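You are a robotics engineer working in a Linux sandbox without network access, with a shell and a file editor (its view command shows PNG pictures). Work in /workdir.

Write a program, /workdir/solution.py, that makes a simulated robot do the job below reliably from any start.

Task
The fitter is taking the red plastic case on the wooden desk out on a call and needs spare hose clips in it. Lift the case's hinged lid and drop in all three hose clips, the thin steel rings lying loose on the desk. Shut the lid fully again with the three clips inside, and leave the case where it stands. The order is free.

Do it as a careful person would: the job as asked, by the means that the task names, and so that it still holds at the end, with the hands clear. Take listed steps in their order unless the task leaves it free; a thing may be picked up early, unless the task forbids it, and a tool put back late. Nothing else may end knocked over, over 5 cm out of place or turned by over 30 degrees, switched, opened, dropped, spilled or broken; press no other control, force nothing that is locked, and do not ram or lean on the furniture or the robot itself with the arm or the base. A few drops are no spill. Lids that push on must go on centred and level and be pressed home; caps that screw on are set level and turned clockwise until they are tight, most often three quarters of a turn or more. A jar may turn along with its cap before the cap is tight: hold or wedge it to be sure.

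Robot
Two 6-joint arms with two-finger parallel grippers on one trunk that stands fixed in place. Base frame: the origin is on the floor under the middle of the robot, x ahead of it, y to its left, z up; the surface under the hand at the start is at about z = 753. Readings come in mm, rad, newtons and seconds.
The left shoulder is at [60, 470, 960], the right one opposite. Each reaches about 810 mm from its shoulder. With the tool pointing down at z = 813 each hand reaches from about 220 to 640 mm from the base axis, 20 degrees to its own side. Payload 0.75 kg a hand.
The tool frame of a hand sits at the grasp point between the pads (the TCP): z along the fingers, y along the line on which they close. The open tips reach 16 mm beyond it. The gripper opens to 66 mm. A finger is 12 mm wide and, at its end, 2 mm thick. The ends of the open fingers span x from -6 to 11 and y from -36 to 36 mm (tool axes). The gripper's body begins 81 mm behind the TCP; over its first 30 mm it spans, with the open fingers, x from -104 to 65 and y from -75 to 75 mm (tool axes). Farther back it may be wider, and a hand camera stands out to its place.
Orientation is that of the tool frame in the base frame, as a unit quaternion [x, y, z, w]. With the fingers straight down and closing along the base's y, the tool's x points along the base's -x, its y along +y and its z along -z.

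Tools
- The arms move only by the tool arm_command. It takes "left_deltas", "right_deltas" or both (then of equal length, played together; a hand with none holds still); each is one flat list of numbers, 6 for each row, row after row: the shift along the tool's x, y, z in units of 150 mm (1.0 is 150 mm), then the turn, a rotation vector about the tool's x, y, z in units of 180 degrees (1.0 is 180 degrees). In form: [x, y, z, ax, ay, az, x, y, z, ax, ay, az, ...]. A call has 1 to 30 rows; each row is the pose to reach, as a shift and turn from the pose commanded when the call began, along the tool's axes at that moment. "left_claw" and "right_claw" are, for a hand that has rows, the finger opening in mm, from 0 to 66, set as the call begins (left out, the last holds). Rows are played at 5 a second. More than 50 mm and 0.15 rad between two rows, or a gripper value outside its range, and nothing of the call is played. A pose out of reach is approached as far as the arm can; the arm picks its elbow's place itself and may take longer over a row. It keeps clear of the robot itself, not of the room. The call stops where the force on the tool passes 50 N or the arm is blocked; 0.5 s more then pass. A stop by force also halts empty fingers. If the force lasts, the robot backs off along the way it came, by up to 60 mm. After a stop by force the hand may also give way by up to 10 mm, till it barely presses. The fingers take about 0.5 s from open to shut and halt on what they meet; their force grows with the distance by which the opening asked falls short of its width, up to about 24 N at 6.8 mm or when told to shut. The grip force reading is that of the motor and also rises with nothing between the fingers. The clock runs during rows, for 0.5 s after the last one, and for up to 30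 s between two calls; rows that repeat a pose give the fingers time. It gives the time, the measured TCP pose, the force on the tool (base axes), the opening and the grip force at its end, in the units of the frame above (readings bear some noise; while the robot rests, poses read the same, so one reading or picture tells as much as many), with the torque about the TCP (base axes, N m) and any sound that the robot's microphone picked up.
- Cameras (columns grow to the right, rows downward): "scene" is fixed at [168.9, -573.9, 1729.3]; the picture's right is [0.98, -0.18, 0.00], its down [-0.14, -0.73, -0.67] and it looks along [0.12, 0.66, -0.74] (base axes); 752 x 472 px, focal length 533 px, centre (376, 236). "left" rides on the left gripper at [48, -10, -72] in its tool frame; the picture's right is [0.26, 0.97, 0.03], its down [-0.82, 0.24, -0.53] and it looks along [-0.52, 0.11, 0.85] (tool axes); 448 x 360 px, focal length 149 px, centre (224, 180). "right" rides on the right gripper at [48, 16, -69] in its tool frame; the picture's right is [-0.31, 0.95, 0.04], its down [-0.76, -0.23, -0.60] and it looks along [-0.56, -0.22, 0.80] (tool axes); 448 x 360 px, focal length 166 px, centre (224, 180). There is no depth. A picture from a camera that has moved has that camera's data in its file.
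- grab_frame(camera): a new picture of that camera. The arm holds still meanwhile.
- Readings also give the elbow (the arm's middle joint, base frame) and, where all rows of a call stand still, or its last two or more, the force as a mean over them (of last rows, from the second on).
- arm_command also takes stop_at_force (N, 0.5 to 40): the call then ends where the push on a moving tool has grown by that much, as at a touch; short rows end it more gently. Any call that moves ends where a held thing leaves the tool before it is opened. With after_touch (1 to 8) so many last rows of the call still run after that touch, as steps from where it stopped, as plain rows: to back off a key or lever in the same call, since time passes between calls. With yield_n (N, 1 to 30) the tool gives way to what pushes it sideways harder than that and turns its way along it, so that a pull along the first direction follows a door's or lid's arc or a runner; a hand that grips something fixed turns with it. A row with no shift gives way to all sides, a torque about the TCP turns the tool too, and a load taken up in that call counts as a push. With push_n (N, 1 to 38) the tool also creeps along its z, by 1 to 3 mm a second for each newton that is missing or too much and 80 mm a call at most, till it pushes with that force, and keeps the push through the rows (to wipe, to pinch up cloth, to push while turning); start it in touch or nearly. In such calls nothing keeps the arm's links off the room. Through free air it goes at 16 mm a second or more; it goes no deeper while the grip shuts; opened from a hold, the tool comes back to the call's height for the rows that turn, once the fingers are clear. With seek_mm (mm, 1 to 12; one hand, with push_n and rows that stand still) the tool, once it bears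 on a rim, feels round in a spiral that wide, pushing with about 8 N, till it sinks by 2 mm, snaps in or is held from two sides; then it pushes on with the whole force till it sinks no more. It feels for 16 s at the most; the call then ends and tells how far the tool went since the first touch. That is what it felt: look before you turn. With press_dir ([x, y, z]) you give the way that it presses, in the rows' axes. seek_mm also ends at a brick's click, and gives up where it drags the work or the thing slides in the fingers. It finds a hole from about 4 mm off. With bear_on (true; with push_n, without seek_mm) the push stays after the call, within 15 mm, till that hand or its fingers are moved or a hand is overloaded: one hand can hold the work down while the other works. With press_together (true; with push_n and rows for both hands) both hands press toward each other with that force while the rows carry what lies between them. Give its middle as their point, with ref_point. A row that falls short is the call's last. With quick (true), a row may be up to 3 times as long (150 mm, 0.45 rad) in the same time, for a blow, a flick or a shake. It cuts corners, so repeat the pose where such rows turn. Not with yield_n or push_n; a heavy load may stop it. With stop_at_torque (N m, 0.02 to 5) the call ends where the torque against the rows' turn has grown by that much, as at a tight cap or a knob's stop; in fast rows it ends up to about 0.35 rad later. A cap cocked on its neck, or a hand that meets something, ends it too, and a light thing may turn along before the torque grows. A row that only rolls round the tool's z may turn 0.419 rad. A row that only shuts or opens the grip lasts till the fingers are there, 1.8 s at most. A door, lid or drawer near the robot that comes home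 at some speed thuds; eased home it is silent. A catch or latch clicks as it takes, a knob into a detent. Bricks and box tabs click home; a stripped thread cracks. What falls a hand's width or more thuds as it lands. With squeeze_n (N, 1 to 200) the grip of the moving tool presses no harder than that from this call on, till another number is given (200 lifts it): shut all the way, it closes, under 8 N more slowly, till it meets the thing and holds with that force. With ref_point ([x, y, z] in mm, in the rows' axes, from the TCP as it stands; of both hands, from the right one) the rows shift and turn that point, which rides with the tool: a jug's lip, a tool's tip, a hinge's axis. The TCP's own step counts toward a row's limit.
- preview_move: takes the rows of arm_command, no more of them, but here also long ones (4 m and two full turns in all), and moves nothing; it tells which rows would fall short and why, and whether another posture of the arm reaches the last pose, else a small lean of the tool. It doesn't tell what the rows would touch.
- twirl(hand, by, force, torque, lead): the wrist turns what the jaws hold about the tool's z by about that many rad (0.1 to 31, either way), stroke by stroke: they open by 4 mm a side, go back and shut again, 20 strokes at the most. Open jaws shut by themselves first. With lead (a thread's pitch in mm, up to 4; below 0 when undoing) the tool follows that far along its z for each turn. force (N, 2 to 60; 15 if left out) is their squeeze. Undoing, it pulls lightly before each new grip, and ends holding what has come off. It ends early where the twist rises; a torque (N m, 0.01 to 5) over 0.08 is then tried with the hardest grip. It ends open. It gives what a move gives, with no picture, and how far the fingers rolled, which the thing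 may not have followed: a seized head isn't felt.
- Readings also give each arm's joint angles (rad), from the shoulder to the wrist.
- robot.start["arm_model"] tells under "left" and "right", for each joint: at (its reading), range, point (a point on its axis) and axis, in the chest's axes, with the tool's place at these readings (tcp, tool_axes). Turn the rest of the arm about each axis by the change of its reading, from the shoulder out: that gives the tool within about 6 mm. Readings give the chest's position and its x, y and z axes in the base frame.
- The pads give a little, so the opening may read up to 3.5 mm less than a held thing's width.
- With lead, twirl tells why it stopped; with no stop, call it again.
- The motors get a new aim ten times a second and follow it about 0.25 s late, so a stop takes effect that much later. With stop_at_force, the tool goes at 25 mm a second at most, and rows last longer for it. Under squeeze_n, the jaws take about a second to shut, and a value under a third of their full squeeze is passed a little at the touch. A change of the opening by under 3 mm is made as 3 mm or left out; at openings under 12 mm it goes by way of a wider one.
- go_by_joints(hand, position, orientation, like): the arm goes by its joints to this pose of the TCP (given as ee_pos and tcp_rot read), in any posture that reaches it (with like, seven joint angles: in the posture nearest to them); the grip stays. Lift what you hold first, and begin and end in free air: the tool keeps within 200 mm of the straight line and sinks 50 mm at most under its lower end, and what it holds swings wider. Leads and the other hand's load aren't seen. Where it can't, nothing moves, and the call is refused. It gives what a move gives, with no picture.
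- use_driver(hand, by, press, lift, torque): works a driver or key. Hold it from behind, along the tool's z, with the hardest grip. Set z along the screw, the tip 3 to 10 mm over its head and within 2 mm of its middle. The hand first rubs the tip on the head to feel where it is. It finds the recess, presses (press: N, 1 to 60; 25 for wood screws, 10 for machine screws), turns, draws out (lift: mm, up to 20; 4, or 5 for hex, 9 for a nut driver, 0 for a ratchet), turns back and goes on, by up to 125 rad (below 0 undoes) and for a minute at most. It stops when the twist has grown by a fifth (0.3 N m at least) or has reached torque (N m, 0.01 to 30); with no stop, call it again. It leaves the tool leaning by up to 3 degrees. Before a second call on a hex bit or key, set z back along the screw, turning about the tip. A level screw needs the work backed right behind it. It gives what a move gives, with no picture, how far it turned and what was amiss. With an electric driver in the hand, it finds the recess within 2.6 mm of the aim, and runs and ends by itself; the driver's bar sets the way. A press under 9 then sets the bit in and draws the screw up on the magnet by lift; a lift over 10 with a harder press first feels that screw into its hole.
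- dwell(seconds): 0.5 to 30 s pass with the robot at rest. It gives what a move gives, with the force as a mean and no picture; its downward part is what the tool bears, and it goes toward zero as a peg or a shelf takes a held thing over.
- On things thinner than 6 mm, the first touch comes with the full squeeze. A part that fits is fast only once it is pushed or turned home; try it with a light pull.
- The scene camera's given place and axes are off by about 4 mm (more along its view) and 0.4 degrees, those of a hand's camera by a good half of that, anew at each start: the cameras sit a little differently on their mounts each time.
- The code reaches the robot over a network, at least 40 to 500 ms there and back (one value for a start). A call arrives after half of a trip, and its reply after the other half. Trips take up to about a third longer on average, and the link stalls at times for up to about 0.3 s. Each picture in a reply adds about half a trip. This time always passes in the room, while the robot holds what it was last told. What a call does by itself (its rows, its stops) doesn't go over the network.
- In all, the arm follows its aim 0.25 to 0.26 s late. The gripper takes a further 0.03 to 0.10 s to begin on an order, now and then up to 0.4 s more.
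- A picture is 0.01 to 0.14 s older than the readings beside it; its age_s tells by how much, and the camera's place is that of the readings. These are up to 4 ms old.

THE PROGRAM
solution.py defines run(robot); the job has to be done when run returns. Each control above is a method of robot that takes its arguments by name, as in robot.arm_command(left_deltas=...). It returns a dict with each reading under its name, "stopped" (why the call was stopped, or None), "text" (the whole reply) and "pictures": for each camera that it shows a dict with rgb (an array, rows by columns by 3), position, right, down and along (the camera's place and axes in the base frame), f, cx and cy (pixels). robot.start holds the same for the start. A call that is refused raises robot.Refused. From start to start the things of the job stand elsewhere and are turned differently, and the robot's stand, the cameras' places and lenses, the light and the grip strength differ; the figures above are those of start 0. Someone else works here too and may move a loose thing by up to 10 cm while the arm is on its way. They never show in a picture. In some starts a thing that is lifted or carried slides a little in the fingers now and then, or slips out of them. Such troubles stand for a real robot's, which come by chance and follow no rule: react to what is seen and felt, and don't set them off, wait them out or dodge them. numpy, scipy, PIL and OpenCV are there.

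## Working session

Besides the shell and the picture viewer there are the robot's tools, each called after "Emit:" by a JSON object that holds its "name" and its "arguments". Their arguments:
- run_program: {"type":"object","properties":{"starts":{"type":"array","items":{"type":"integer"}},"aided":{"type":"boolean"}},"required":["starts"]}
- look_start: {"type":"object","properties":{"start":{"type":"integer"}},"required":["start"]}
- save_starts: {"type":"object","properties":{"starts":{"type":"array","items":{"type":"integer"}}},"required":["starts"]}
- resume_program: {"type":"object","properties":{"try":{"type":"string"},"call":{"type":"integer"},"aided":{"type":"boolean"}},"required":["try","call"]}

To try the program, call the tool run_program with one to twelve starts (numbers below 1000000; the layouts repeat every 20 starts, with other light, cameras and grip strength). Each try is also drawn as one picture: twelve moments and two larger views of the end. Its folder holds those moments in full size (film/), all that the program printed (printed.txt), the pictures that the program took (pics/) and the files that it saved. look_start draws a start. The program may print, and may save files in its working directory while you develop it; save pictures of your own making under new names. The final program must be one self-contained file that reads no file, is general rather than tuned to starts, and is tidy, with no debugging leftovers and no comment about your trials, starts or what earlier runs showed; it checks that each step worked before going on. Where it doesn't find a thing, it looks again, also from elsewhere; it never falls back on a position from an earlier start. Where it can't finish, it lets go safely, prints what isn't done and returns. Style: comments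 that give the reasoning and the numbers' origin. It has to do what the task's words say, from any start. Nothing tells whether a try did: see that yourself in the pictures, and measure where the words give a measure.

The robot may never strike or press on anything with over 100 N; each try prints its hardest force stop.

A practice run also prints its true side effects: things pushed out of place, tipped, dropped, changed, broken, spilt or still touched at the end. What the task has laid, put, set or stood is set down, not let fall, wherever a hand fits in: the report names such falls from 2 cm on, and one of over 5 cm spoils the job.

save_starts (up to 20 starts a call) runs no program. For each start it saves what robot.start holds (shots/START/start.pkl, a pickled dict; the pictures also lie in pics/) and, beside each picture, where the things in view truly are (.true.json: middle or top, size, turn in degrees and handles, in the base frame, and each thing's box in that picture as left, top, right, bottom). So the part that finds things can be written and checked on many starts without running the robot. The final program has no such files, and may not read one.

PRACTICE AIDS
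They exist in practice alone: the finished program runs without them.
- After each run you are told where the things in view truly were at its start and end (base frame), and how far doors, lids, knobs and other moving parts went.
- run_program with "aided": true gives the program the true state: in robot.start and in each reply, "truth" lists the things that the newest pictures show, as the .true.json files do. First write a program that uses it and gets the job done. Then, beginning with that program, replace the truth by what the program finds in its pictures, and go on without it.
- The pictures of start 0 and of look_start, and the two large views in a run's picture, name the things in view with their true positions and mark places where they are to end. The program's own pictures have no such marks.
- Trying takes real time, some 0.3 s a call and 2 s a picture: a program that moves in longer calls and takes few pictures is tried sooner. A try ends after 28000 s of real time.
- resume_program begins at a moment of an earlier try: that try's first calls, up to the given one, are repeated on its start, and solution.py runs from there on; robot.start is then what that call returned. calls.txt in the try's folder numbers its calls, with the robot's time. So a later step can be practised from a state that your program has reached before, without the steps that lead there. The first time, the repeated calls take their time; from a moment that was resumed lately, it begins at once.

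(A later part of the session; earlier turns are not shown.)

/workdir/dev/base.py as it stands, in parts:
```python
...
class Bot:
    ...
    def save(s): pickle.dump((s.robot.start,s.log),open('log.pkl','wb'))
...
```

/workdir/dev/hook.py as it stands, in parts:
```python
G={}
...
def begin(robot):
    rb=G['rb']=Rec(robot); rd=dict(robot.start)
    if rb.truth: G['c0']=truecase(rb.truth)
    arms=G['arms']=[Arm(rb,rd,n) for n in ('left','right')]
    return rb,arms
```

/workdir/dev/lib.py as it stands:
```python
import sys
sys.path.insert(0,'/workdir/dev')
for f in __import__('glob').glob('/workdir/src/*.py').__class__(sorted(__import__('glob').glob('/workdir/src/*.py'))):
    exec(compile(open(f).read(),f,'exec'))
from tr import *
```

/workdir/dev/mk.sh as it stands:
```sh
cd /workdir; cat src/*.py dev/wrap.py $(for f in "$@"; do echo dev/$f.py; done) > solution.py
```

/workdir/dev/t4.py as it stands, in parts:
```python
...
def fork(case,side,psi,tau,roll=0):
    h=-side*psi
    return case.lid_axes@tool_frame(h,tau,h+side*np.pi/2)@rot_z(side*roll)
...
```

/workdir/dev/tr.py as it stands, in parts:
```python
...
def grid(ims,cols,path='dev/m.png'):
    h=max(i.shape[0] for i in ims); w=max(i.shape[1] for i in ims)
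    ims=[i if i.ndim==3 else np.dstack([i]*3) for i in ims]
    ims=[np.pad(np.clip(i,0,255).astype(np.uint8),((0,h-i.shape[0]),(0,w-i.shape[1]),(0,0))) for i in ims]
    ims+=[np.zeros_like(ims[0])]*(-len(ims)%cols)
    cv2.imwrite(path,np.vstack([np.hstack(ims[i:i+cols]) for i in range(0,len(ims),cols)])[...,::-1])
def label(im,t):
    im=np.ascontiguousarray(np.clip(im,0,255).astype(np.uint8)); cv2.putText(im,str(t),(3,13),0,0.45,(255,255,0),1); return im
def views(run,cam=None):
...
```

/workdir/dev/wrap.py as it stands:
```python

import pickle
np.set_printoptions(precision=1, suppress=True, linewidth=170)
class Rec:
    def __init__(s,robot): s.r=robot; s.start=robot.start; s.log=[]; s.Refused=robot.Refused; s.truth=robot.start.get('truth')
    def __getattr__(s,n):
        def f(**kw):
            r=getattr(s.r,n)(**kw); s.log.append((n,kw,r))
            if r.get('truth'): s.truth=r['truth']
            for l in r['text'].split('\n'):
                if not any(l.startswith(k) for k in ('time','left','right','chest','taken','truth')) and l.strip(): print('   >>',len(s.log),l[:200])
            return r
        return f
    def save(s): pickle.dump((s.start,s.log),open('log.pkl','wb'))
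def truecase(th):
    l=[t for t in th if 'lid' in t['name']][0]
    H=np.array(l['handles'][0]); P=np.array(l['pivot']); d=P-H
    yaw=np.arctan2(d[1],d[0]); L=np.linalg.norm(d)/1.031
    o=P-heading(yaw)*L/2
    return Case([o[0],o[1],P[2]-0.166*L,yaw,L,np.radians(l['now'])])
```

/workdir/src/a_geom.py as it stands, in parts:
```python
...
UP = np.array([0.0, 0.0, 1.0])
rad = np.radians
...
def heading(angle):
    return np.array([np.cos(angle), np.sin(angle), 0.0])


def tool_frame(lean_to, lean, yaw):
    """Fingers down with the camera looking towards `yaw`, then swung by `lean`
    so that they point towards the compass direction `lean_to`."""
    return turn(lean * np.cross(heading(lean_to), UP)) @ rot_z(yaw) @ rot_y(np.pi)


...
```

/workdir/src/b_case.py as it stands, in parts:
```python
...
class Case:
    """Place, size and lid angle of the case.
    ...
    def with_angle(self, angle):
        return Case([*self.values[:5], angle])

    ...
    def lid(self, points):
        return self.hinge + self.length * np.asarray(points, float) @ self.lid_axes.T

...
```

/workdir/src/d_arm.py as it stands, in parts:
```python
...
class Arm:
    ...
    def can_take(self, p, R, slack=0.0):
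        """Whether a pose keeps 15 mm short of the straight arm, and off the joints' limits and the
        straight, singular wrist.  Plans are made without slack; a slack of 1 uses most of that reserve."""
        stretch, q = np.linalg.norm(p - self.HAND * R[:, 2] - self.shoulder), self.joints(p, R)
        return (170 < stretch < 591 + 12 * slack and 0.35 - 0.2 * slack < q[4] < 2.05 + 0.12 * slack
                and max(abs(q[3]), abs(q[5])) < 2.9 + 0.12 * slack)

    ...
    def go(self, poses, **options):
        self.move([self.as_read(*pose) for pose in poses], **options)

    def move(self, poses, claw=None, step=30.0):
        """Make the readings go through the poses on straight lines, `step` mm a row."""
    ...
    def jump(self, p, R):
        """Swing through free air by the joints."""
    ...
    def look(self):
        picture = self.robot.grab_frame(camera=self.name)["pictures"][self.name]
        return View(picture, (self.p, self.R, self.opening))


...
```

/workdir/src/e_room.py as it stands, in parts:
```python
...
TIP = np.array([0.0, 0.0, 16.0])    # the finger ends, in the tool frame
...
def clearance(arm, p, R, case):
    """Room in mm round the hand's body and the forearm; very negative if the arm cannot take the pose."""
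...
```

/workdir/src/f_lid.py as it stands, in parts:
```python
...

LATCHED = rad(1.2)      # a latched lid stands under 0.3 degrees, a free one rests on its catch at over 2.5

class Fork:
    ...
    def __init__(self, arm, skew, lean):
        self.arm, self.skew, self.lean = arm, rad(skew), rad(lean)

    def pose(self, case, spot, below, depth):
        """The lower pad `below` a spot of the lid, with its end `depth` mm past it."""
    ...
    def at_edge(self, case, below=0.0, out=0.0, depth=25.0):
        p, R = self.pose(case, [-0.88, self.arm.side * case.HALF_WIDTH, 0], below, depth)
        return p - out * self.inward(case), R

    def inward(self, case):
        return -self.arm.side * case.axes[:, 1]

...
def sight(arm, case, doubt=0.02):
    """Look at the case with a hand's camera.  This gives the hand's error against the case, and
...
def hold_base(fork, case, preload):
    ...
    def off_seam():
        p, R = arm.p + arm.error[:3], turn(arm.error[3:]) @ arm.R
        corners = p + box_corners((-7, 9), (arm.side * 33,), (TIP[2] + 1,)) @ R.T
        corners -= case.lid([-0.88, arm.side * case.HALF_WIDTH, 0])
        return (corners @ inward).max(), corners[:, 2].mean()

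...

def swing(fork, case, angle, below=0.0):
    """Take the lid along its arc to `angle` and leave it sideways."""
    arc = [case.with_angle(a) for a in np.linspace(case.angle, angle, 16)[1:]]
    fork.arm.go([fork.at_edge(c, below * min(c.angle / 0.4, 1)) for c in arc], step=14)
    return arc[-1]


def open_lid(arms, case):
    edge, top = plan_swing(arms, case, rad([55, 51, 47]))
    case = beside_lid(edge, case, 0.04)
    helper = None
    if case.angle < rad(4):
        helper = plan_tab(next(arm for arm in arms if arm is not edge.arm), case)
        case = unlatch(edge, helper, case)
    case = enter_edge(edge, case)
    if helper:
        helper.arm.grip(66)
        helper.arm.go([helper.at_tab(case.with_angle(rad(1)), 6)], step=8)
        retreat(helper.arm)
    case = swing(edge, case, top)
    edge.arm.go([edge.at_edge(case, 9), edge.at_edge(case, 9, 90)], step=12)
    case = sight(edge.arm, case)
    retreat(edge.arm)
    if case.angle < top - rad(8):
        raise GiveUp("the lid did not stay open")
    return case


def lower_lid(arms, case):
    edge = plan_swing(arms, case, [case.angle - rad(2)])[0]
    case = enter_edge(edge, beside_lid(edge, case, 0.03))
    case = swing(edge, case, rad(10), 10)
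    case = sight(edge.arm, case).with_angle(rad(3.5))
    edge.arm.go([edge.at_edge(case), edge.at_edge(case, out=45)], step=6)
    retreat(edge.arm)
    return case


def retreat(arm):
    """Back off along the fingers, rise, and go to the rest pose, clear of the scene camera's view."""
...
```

View /workdir/dev/m.png

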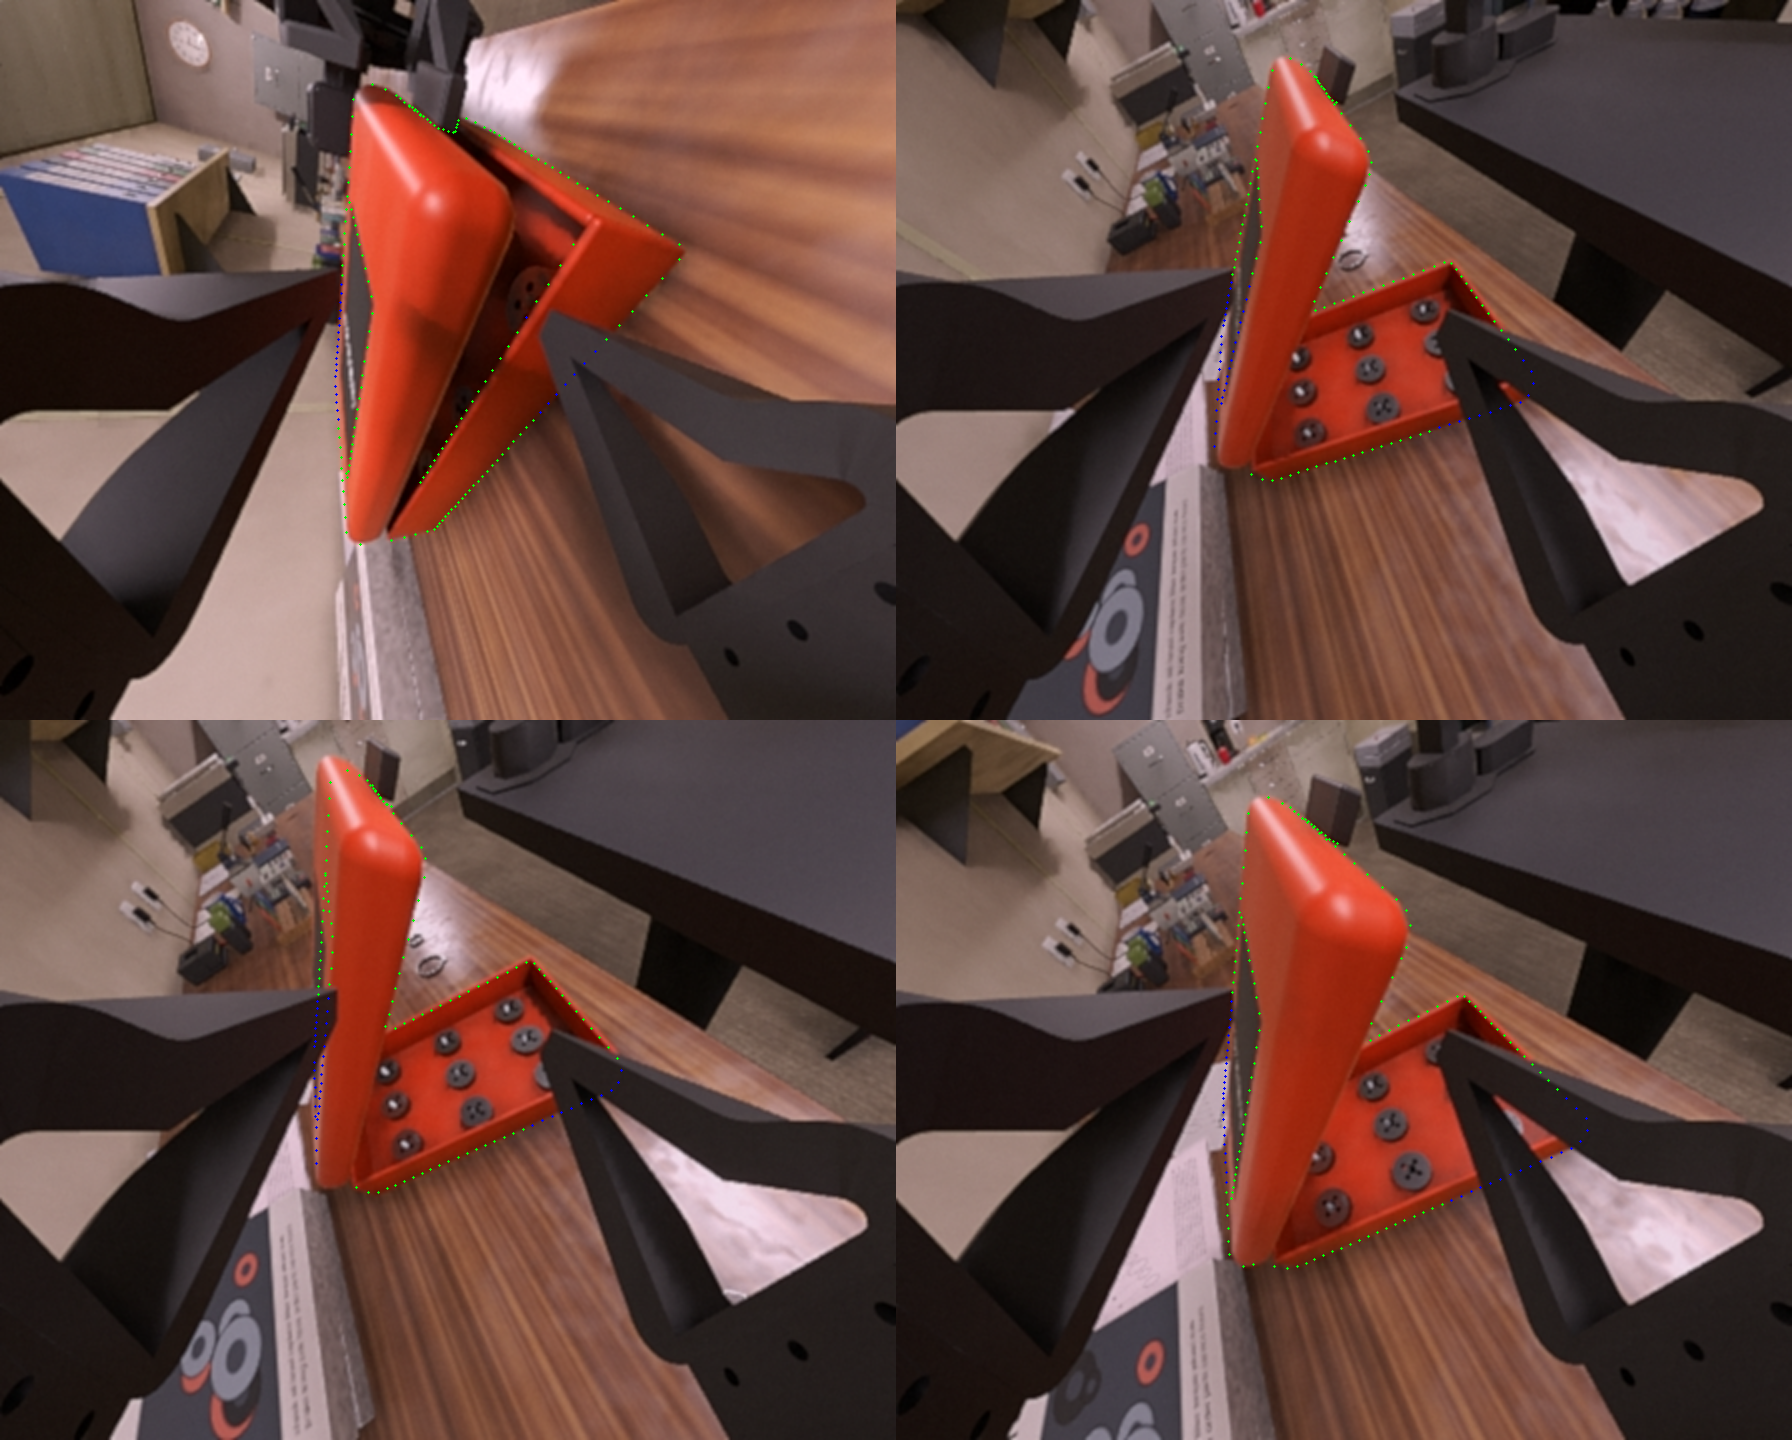

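```bash
cd /workdir && python - <<'EOF'
s=open('src/f_lid.py').read()
s=s.replace("LATCHED = rad(1.2) ","LATCHED = rad(1.7) ").replace("[-0.88, self.arm.side * case.HALF_WIDTH, 0], below, depth)","self.edge, below, depth)").replace("case.lid([-0.88, arm.side * case.HALF_WIDTH, 0])","case.lid(fork.edge)")
s=s.replace("rad(skew), rad(lean)\n","rad(skew), rad(lean)\n        self.edge = [-0.86, arm.side * Case.HALF_WIDTH, 0]      # about 5 cm from the front corner\n")
a=s.index("def swing("); b=s.index("def open_lid(")
s=s[:a]+'''def swing_up(fork, case, angle):
    """Take the lid along its arc.  From 25 degrees on the pad also creeps away from the hinge,
    so that its friction cancels the backward push that would otherwise slide the case."""
    path = []
    for station in (case.with_angle(a) for a in np.linspace(case.angle, angle, 16)[1:]):
        p, R = fork.at_edge(station)
        path.append((p - 26 * max(station.angle - rad(25), 0) * station.lid_axes[:, 0], R))
    fork.arm.go(path, step=14)
    p = path[-1][0] - 10 * station.lid_axes[:, 2]
    fork.arm.go([(p, R), (p - 90 * fork.inward(case), R)], step=12)
    return sight(fork.arm, station)


'''+s[b:]
s=s.replace('''    case = swing(edge, case, top)
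    edge.arm.go([edge.at_edge(case, 9), edge.at_edge(case, 9, 90)], step=12)
    case = sight(edge.arm, case)
''','''    case = swing_up(edge, case, top)
''').replace('''    case = swing(edge, case, rad(10), 10)
    case = sight(edge.arm, case).with_angle(rad(3.5))
''','''    arc = [case.with_angle(a) for a in np.linspace(case.angle, rad(13), 16)[1:]]
    edge.arm.go([edge.at_edge(station, 9) for station in arc], step=14)
    case = sight(edge.arm, arc[-1]).with_angle(rad(3.5))
''')
open('src/f_lid.py','w').write(s)
EOF
cat > dev/e17.py <<'EOF'
def run(robot):
    rb,arms=begin(robot)
    try:
        for a in arms:
            if abs(a.p[1])<400: retreat(a)
        for a in arms: a.look()
        rb.grab_frame(camera='scene')
        case=G['c0']
        for t in [t for t in rb.truth if 'clip' in t['name']]:
            c=np.array(t['centre']); arm=arms[0] if c[1]>case.origin[1] else arms[1]
            d=c-arm.shoulder; h=np.arctan2(d[1],d[0]); c[2]=case.desk
            for lean in range(0,41,5):
                R=tool_frame(h,rad(lean),h); p=c-R@TIP
                if arm.can_take(p+15*heading(h)+UP*120,R): break
            print(c,t['size'],lean,clearance(arm,p,R,case))
            arm.jump(p+UP*200,R)
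            for z in (150,80,40):
                if clearance(arm,p+UP*z,R,case)>15: arm.move([(p+UP*z,R)],claw=66); arm.look()
            arm.move([(p+UP*200,R)])
    except GiveUp as e: print('GIVEUP',e)
    finally: rb.save()
EOF
sh dev/mk.sh hook e17
```

```text
(no output)
```

Emit:
{"name": "run_program", "arguments": {"starts": [0,3,4,10,12,16], "aided": true}}

```text
start 0: the program ran to its end; ended at 24 s after 27 calls; force stops 0; side effects: none; picture: runs/022_start0/film.png
truly, at the start (base frame, mm): tool case lid middle [507.0, 86.0, 850.0], turned to 5.9 degrees (shut 0.0, open 60.0); hose clip middle [343.0, -202.0, 758.0], turned 27.0 degrees; hose clip middle [545.0, 357.0, 758.0], turned -6.0 degrees; hose clip middle [392.0, -144.0, 758.0], turned -22.0 degrees
truly, at the end (base frame, mm): 
truly, parts that move: tool case lid turns from 0 (shut) to 60 (open) degrees: 5.9 at the start, 5.9 to 5.9 on the way, 5.9 at the end
[ 343.  -202.   752.8] [40.0, 32.0, 11.0] 0 63.08643859258304
[545.  357.  752.8] [50.0, 43.0, 11.0] 0 72.37515123137122
[ 392.  -144.   752.8] [60.0, 53.0, 11.0] 0 10.198718921239623

start 3: the program ran to its end; ended at 23 s after 27 calls; force stops 0; side effects: none; picture: runs/022_start3/film.png
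truly, at the start (base frame, mm): tool case lid middle [502.0, 48.0, 854.0], turned to 8.4 degrees (shut 0.0, open 60.0); hose clip middle [445.0, -268.0, 762.0], turned -126.0 degrees; hose clip middle [541.0, 296.0, 762.0], turned -157.0 degrees; hose clip middle [603.0, -181.0, 762.0], turned -22.0 degrees
truly, at the end (base frame, mm): tool case lid middle [502.0, 48.0, 854.0], turned to 8.4 degrees (shut 0.0, open 60.0); hose clip middle [445.0, -268.0, 762.0], turned -126.0 degrees; hose clip middle [541.0, 296.0, 762.0], turned -157.0 degrees; hose clip middle [603.0, -181.0, 762.0], turned -22.0 degrees; small mug middle [687.0, 398.0, 799.0], turned -20.0 degrees; threading die middle [603.0, -15.0, 768.0], turned -94.0 degrees; threading die middle [498.0, 113.0, 768.0], turned -93.0 degrees; supplier card middle [582.0, 472.0, 756.0], turned -37.0 degrees; hub drawing middle [808.0, -232.0, 756.0], its own corners [[873.0, -371.0, 756.0], [961.0, -214.0, 756.0], [743.0, -92.0, 757.0], [655.0, -249.0, 756.0]], 100% lying open; threading die middle [603.0, 49.0, 768.0], turned -91.0 degrees; threading die middle [392.0, 109.0, 768.0], turned -93.0 degrees; red tool case middle [498.0, 48.0, 783.0], turned -89.0 degrees; threading die middle [395.0, -18.0, 768.0], turned -92.0 degrees; threading die middle [396.0, 45.0, 768.0], turned -92.0 degrees; pencil middle [917.0, -118.0, 766.0], turned 3.0 degrees; sketch pad middle [902.0, -38.0, 759.0], turned -92.0 degrees
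truly, parts that move: tool case lid turns from 0 (shut) to 60 (open) degrees: 8.4 at the start, 8.4 to 8.4 on the way, 8.4 at the end; middle pedestal top drawer slides from 0 (shut) to 400 (open) mm: 0 at the start, 0 to 0 on the way, 0 at the end; far pedestal top drawer slides from 0 (shut) to 400 (open) mm: 20 at the start, 20 to 20 on the way, 20 at the end
[ 445.  -268.   755.8] [39.0, 32.0, 11.0] 0 78.0
[541.  296.  755.8] [49.0, 42.0, 11.0] 0 62.51362318818785
[ 603.  -181.   755.8] [59.0, 52.0, 11.0] 15 59.000216811446336

start 4: the program ran to its end; ended at 30 s after 30 calls; force stops 0; side effects: none; picture: runs/022_start4/film.png
truly, at the start (base frame, mm): tool case lid middle [534.0, 82.0, 844.0], turned to 10.6 degrees (shut 0.0, open 60.0); hose clip middle [416.0, -200.0, 748.0], turned 49.0 degrees; hose clip middle [490.0, 330.0, 748.0], turned 114.0 degrees; hose clip middle [568.0, -126.0, 748.0], turned -105.0 degrees
truly, at the end (base frame, mm): tool case lid middle [534.0, 82.0, 844.0], turned to 10.6 degrees (shut 0.0, open 60.0); hose clip middle [416.0, -200.0, 748.0], turned 49.0 degrees; hose clip middle [490.0, 330.0, 748.0], turned 114.0 degrees; hose clip middle [568.0, -126.0, 748.0], turned -105.0 degrees; threading die middle [532.0, 20.0, 755.0], turned -84.0 degrees; threading die middle [634.0, 26.0, 755.0], turned -91.0 degrees; threading die middle [431.0, 12.0, 755.0], turned -89.0 degrees; small mug middle [663.0, 464.0, 785.0], turned -62.0 degrees; red tool case middle [528.0, 82.0, 769.0], turned -86.0 degrees; threading die middle [630.0, 89.0, 755.0], turned -87.0 degrees; supplier card middle [586.0, 595.0, 743.0], turned -5.0 degrees; hub drawing middle [872.0, -127.0, 743.0], its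 own corners [[952.0, -259.0, 743.0], [1023.0, -94.0, 743.0], [793.0, 5.0, 744.0], [722.0, -160.0, 743.0]], 100% lying open
truly, parts that move: tool case lid turns from 0 (shut) to 60 (open) degrees: 10.6 at the start, 10.6 to 10.6 on the way, 10.6 at the end; far pedestal top drawer slides from 0 (shut) to 400 (open) mm: 20 at the start, 20 to 20 on the way, 20 at the end
[ 416.  -200.   743.4] [38.0, 31.0, 11.0] 0 78.0
[490.  330.  743.4] [48.0, 41.0, 11.0] 0 67.32704209755518
[ 568.  -126.   743.4] [58.0, 51.0, 11.0] 15 43.50625579699239

start 10: the program ran to its end; ended at 29 s after 25 calls; force stops 0; side effects: none; picture: runs/022_start10/film.png
truly, at the start (base frame, mm): tool case lid middle [511.0, 36.0, 850.0], turned to 9.3 degrees (shut 0.0, open 60.0); hose clip middle [431.0, -133.0, 755.0], turned -142.0 degrees; hose clip middle [471.0, 399.0, 755.0], turned -175.0 degrees; hose clip middle [550.0, -305.0, 755.0], turned 171.0 degrees
truly, at the end (base frame, mm): tool case lid middle [507.0, 36.0, 830.0], turned to 2.2 degrees (shut 0.0, open 60.0); hose clip middle [431.0, -133.0, 755.0], turned -142.0 degrees; hose clip middle [471.0, 399.0, 755.0], turned -175.0 degrees; hose clip middle [550.0, -305.0, 755.0], turned 171.0 degrees; small mug middle [661.0, 469.0, 792.0], turned -49.0 degrees; supplier card middle [612.0, 564.0, 749.0], turned 34.0 degrees; threading die middle [517.0, -27.0, 761.0], turned -79.0 degrees; threading die middle [413.0, -44.0, 761.0], turned -84.0 degrees; threading die middle [620.0, -12.0, 761.0], turned -86.0 degrees; red tool case middle [507.0, 36.0, 776.0], turned -81.0 degrees; hub drawing middle [870.0, -183.0, 749.0], its own corners [[949.0, -316.0, 749.0], [1021.0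, -150.0, 749.0], [791.0, -51.0, 750.0], [720.0, -217.0, 749.0]], 100% lying open; far pedestal top drawer middle [420.0, 539.0, 577.0], slid to 20.0 (shut 0.0, open 400.0); customer bank card middle [694.0, -656.0, 798.0], turned -85.0 degrees
truly, parts that move: tool case lid turns from 0 (shut) to 60 (open) degrees: 9.3 at the start, 2.1 to 9.3 on the way, 2.2 at the end; far pedestal top drawer slides from 0 (shut) to 400 (open) mm: 20 at the start, 20 to 20 on the way, 20 at the end
[ 431.  -133.   749.6] [40.0, 33.0, 11.0] 0 -17.878622935866066
[471.  399.  749.6] [50.0, 43.0, 11.0] 0 78.0
[ 550.  -305.   749.6] [60.0, 53.0, 11.0] 0 78.0

start 12: the program ran to its end; ended at 24 s after 27 calls; force stops 0; side effects: none; picture: runs/022_start12/film.png
truly, at the start (base frame, mm): tool case lid middle [510.0, 36.0, 843.0], turned to 7.3 degrees (shut 0.0, open 60.0); hose clip middle [359.0, -161.0, 756.0], turned -8.0 degrees; hose clip middle [396.0, 242.0, 756.0], turned 22.0 degrees; hose clip middle [445.0, -167.0, 756.0], turned -44.0 degrees
truly, at the end (base frame, mm): 
truly, parts that move: tool case lid turns from 0 (shut) to 60 (open) degrees: 7.3 at the start, 7.3 to 7.3 on the way, 7.3 at the end
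[ 359.  -161.   750.8] [39.0, 32.0, 11.0] 0 15.559243666777093
[396.  242.  750.8] [49.0, 42.0, 11.0] 0 1.472868927575151
[ 445.  -167.   750.8] [59.0, 52.0, 11.0] 0 7.322435737152933

start 16: the program ran to its end; ended at 28 s after 27 calls; force stops 0; side effects: none; picture: runs/022_start16/film.png
truly, at the start (base frame, mm): tool case lid middle [621.0, -13.0, 850.0], turned to 4.7 degrees (shut 0.0, open 60.0); hose clip middle [532.0, -301.0, 764.0], turned 172.0 degrees; hose clip middle [576.0, 295.0, 764.0], turned -47.0 degrees; hose clip middle [612.0, -203.0, 764.0], turned -163.0 degrees
truly, at the end (base frame, mm): 
truly, parts that move: tool case lid turns from 0 (shut) to 60 (open) degrees: 4.7 at the start, 4.7 to 4.7 on the way, 4.7 at the end
[ 532.  -301.   758.9] [42.0, 35.0, 12.0] 0 78.0
[576.  295.  758.9] [53.0, 45.0, 12.0] 0 78.0
[ 612.  -203.   758.9] [64.0, 56.0, 12.0] 15 16.326097383314988
```

```bash
cd /workdir && cat > dev/r1.py <<'EOF'
exec(open('/workdir/dev/lib.py').read())
ims=[]
for st,idx in ((0,(0,1,3,5)),(3,(0,1,9,11)),(4,(0,1,6,8)),(16,(0,1,9,10))):
    s,vs=views(f'022_start{st}')
    ims+=[label(np.asarray(vs[i][1]['rgb']),f'{st} {i}') for i in idx]
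grid(ims,4)
EOF
python dev/r1.py
```

```text
(no output)
```

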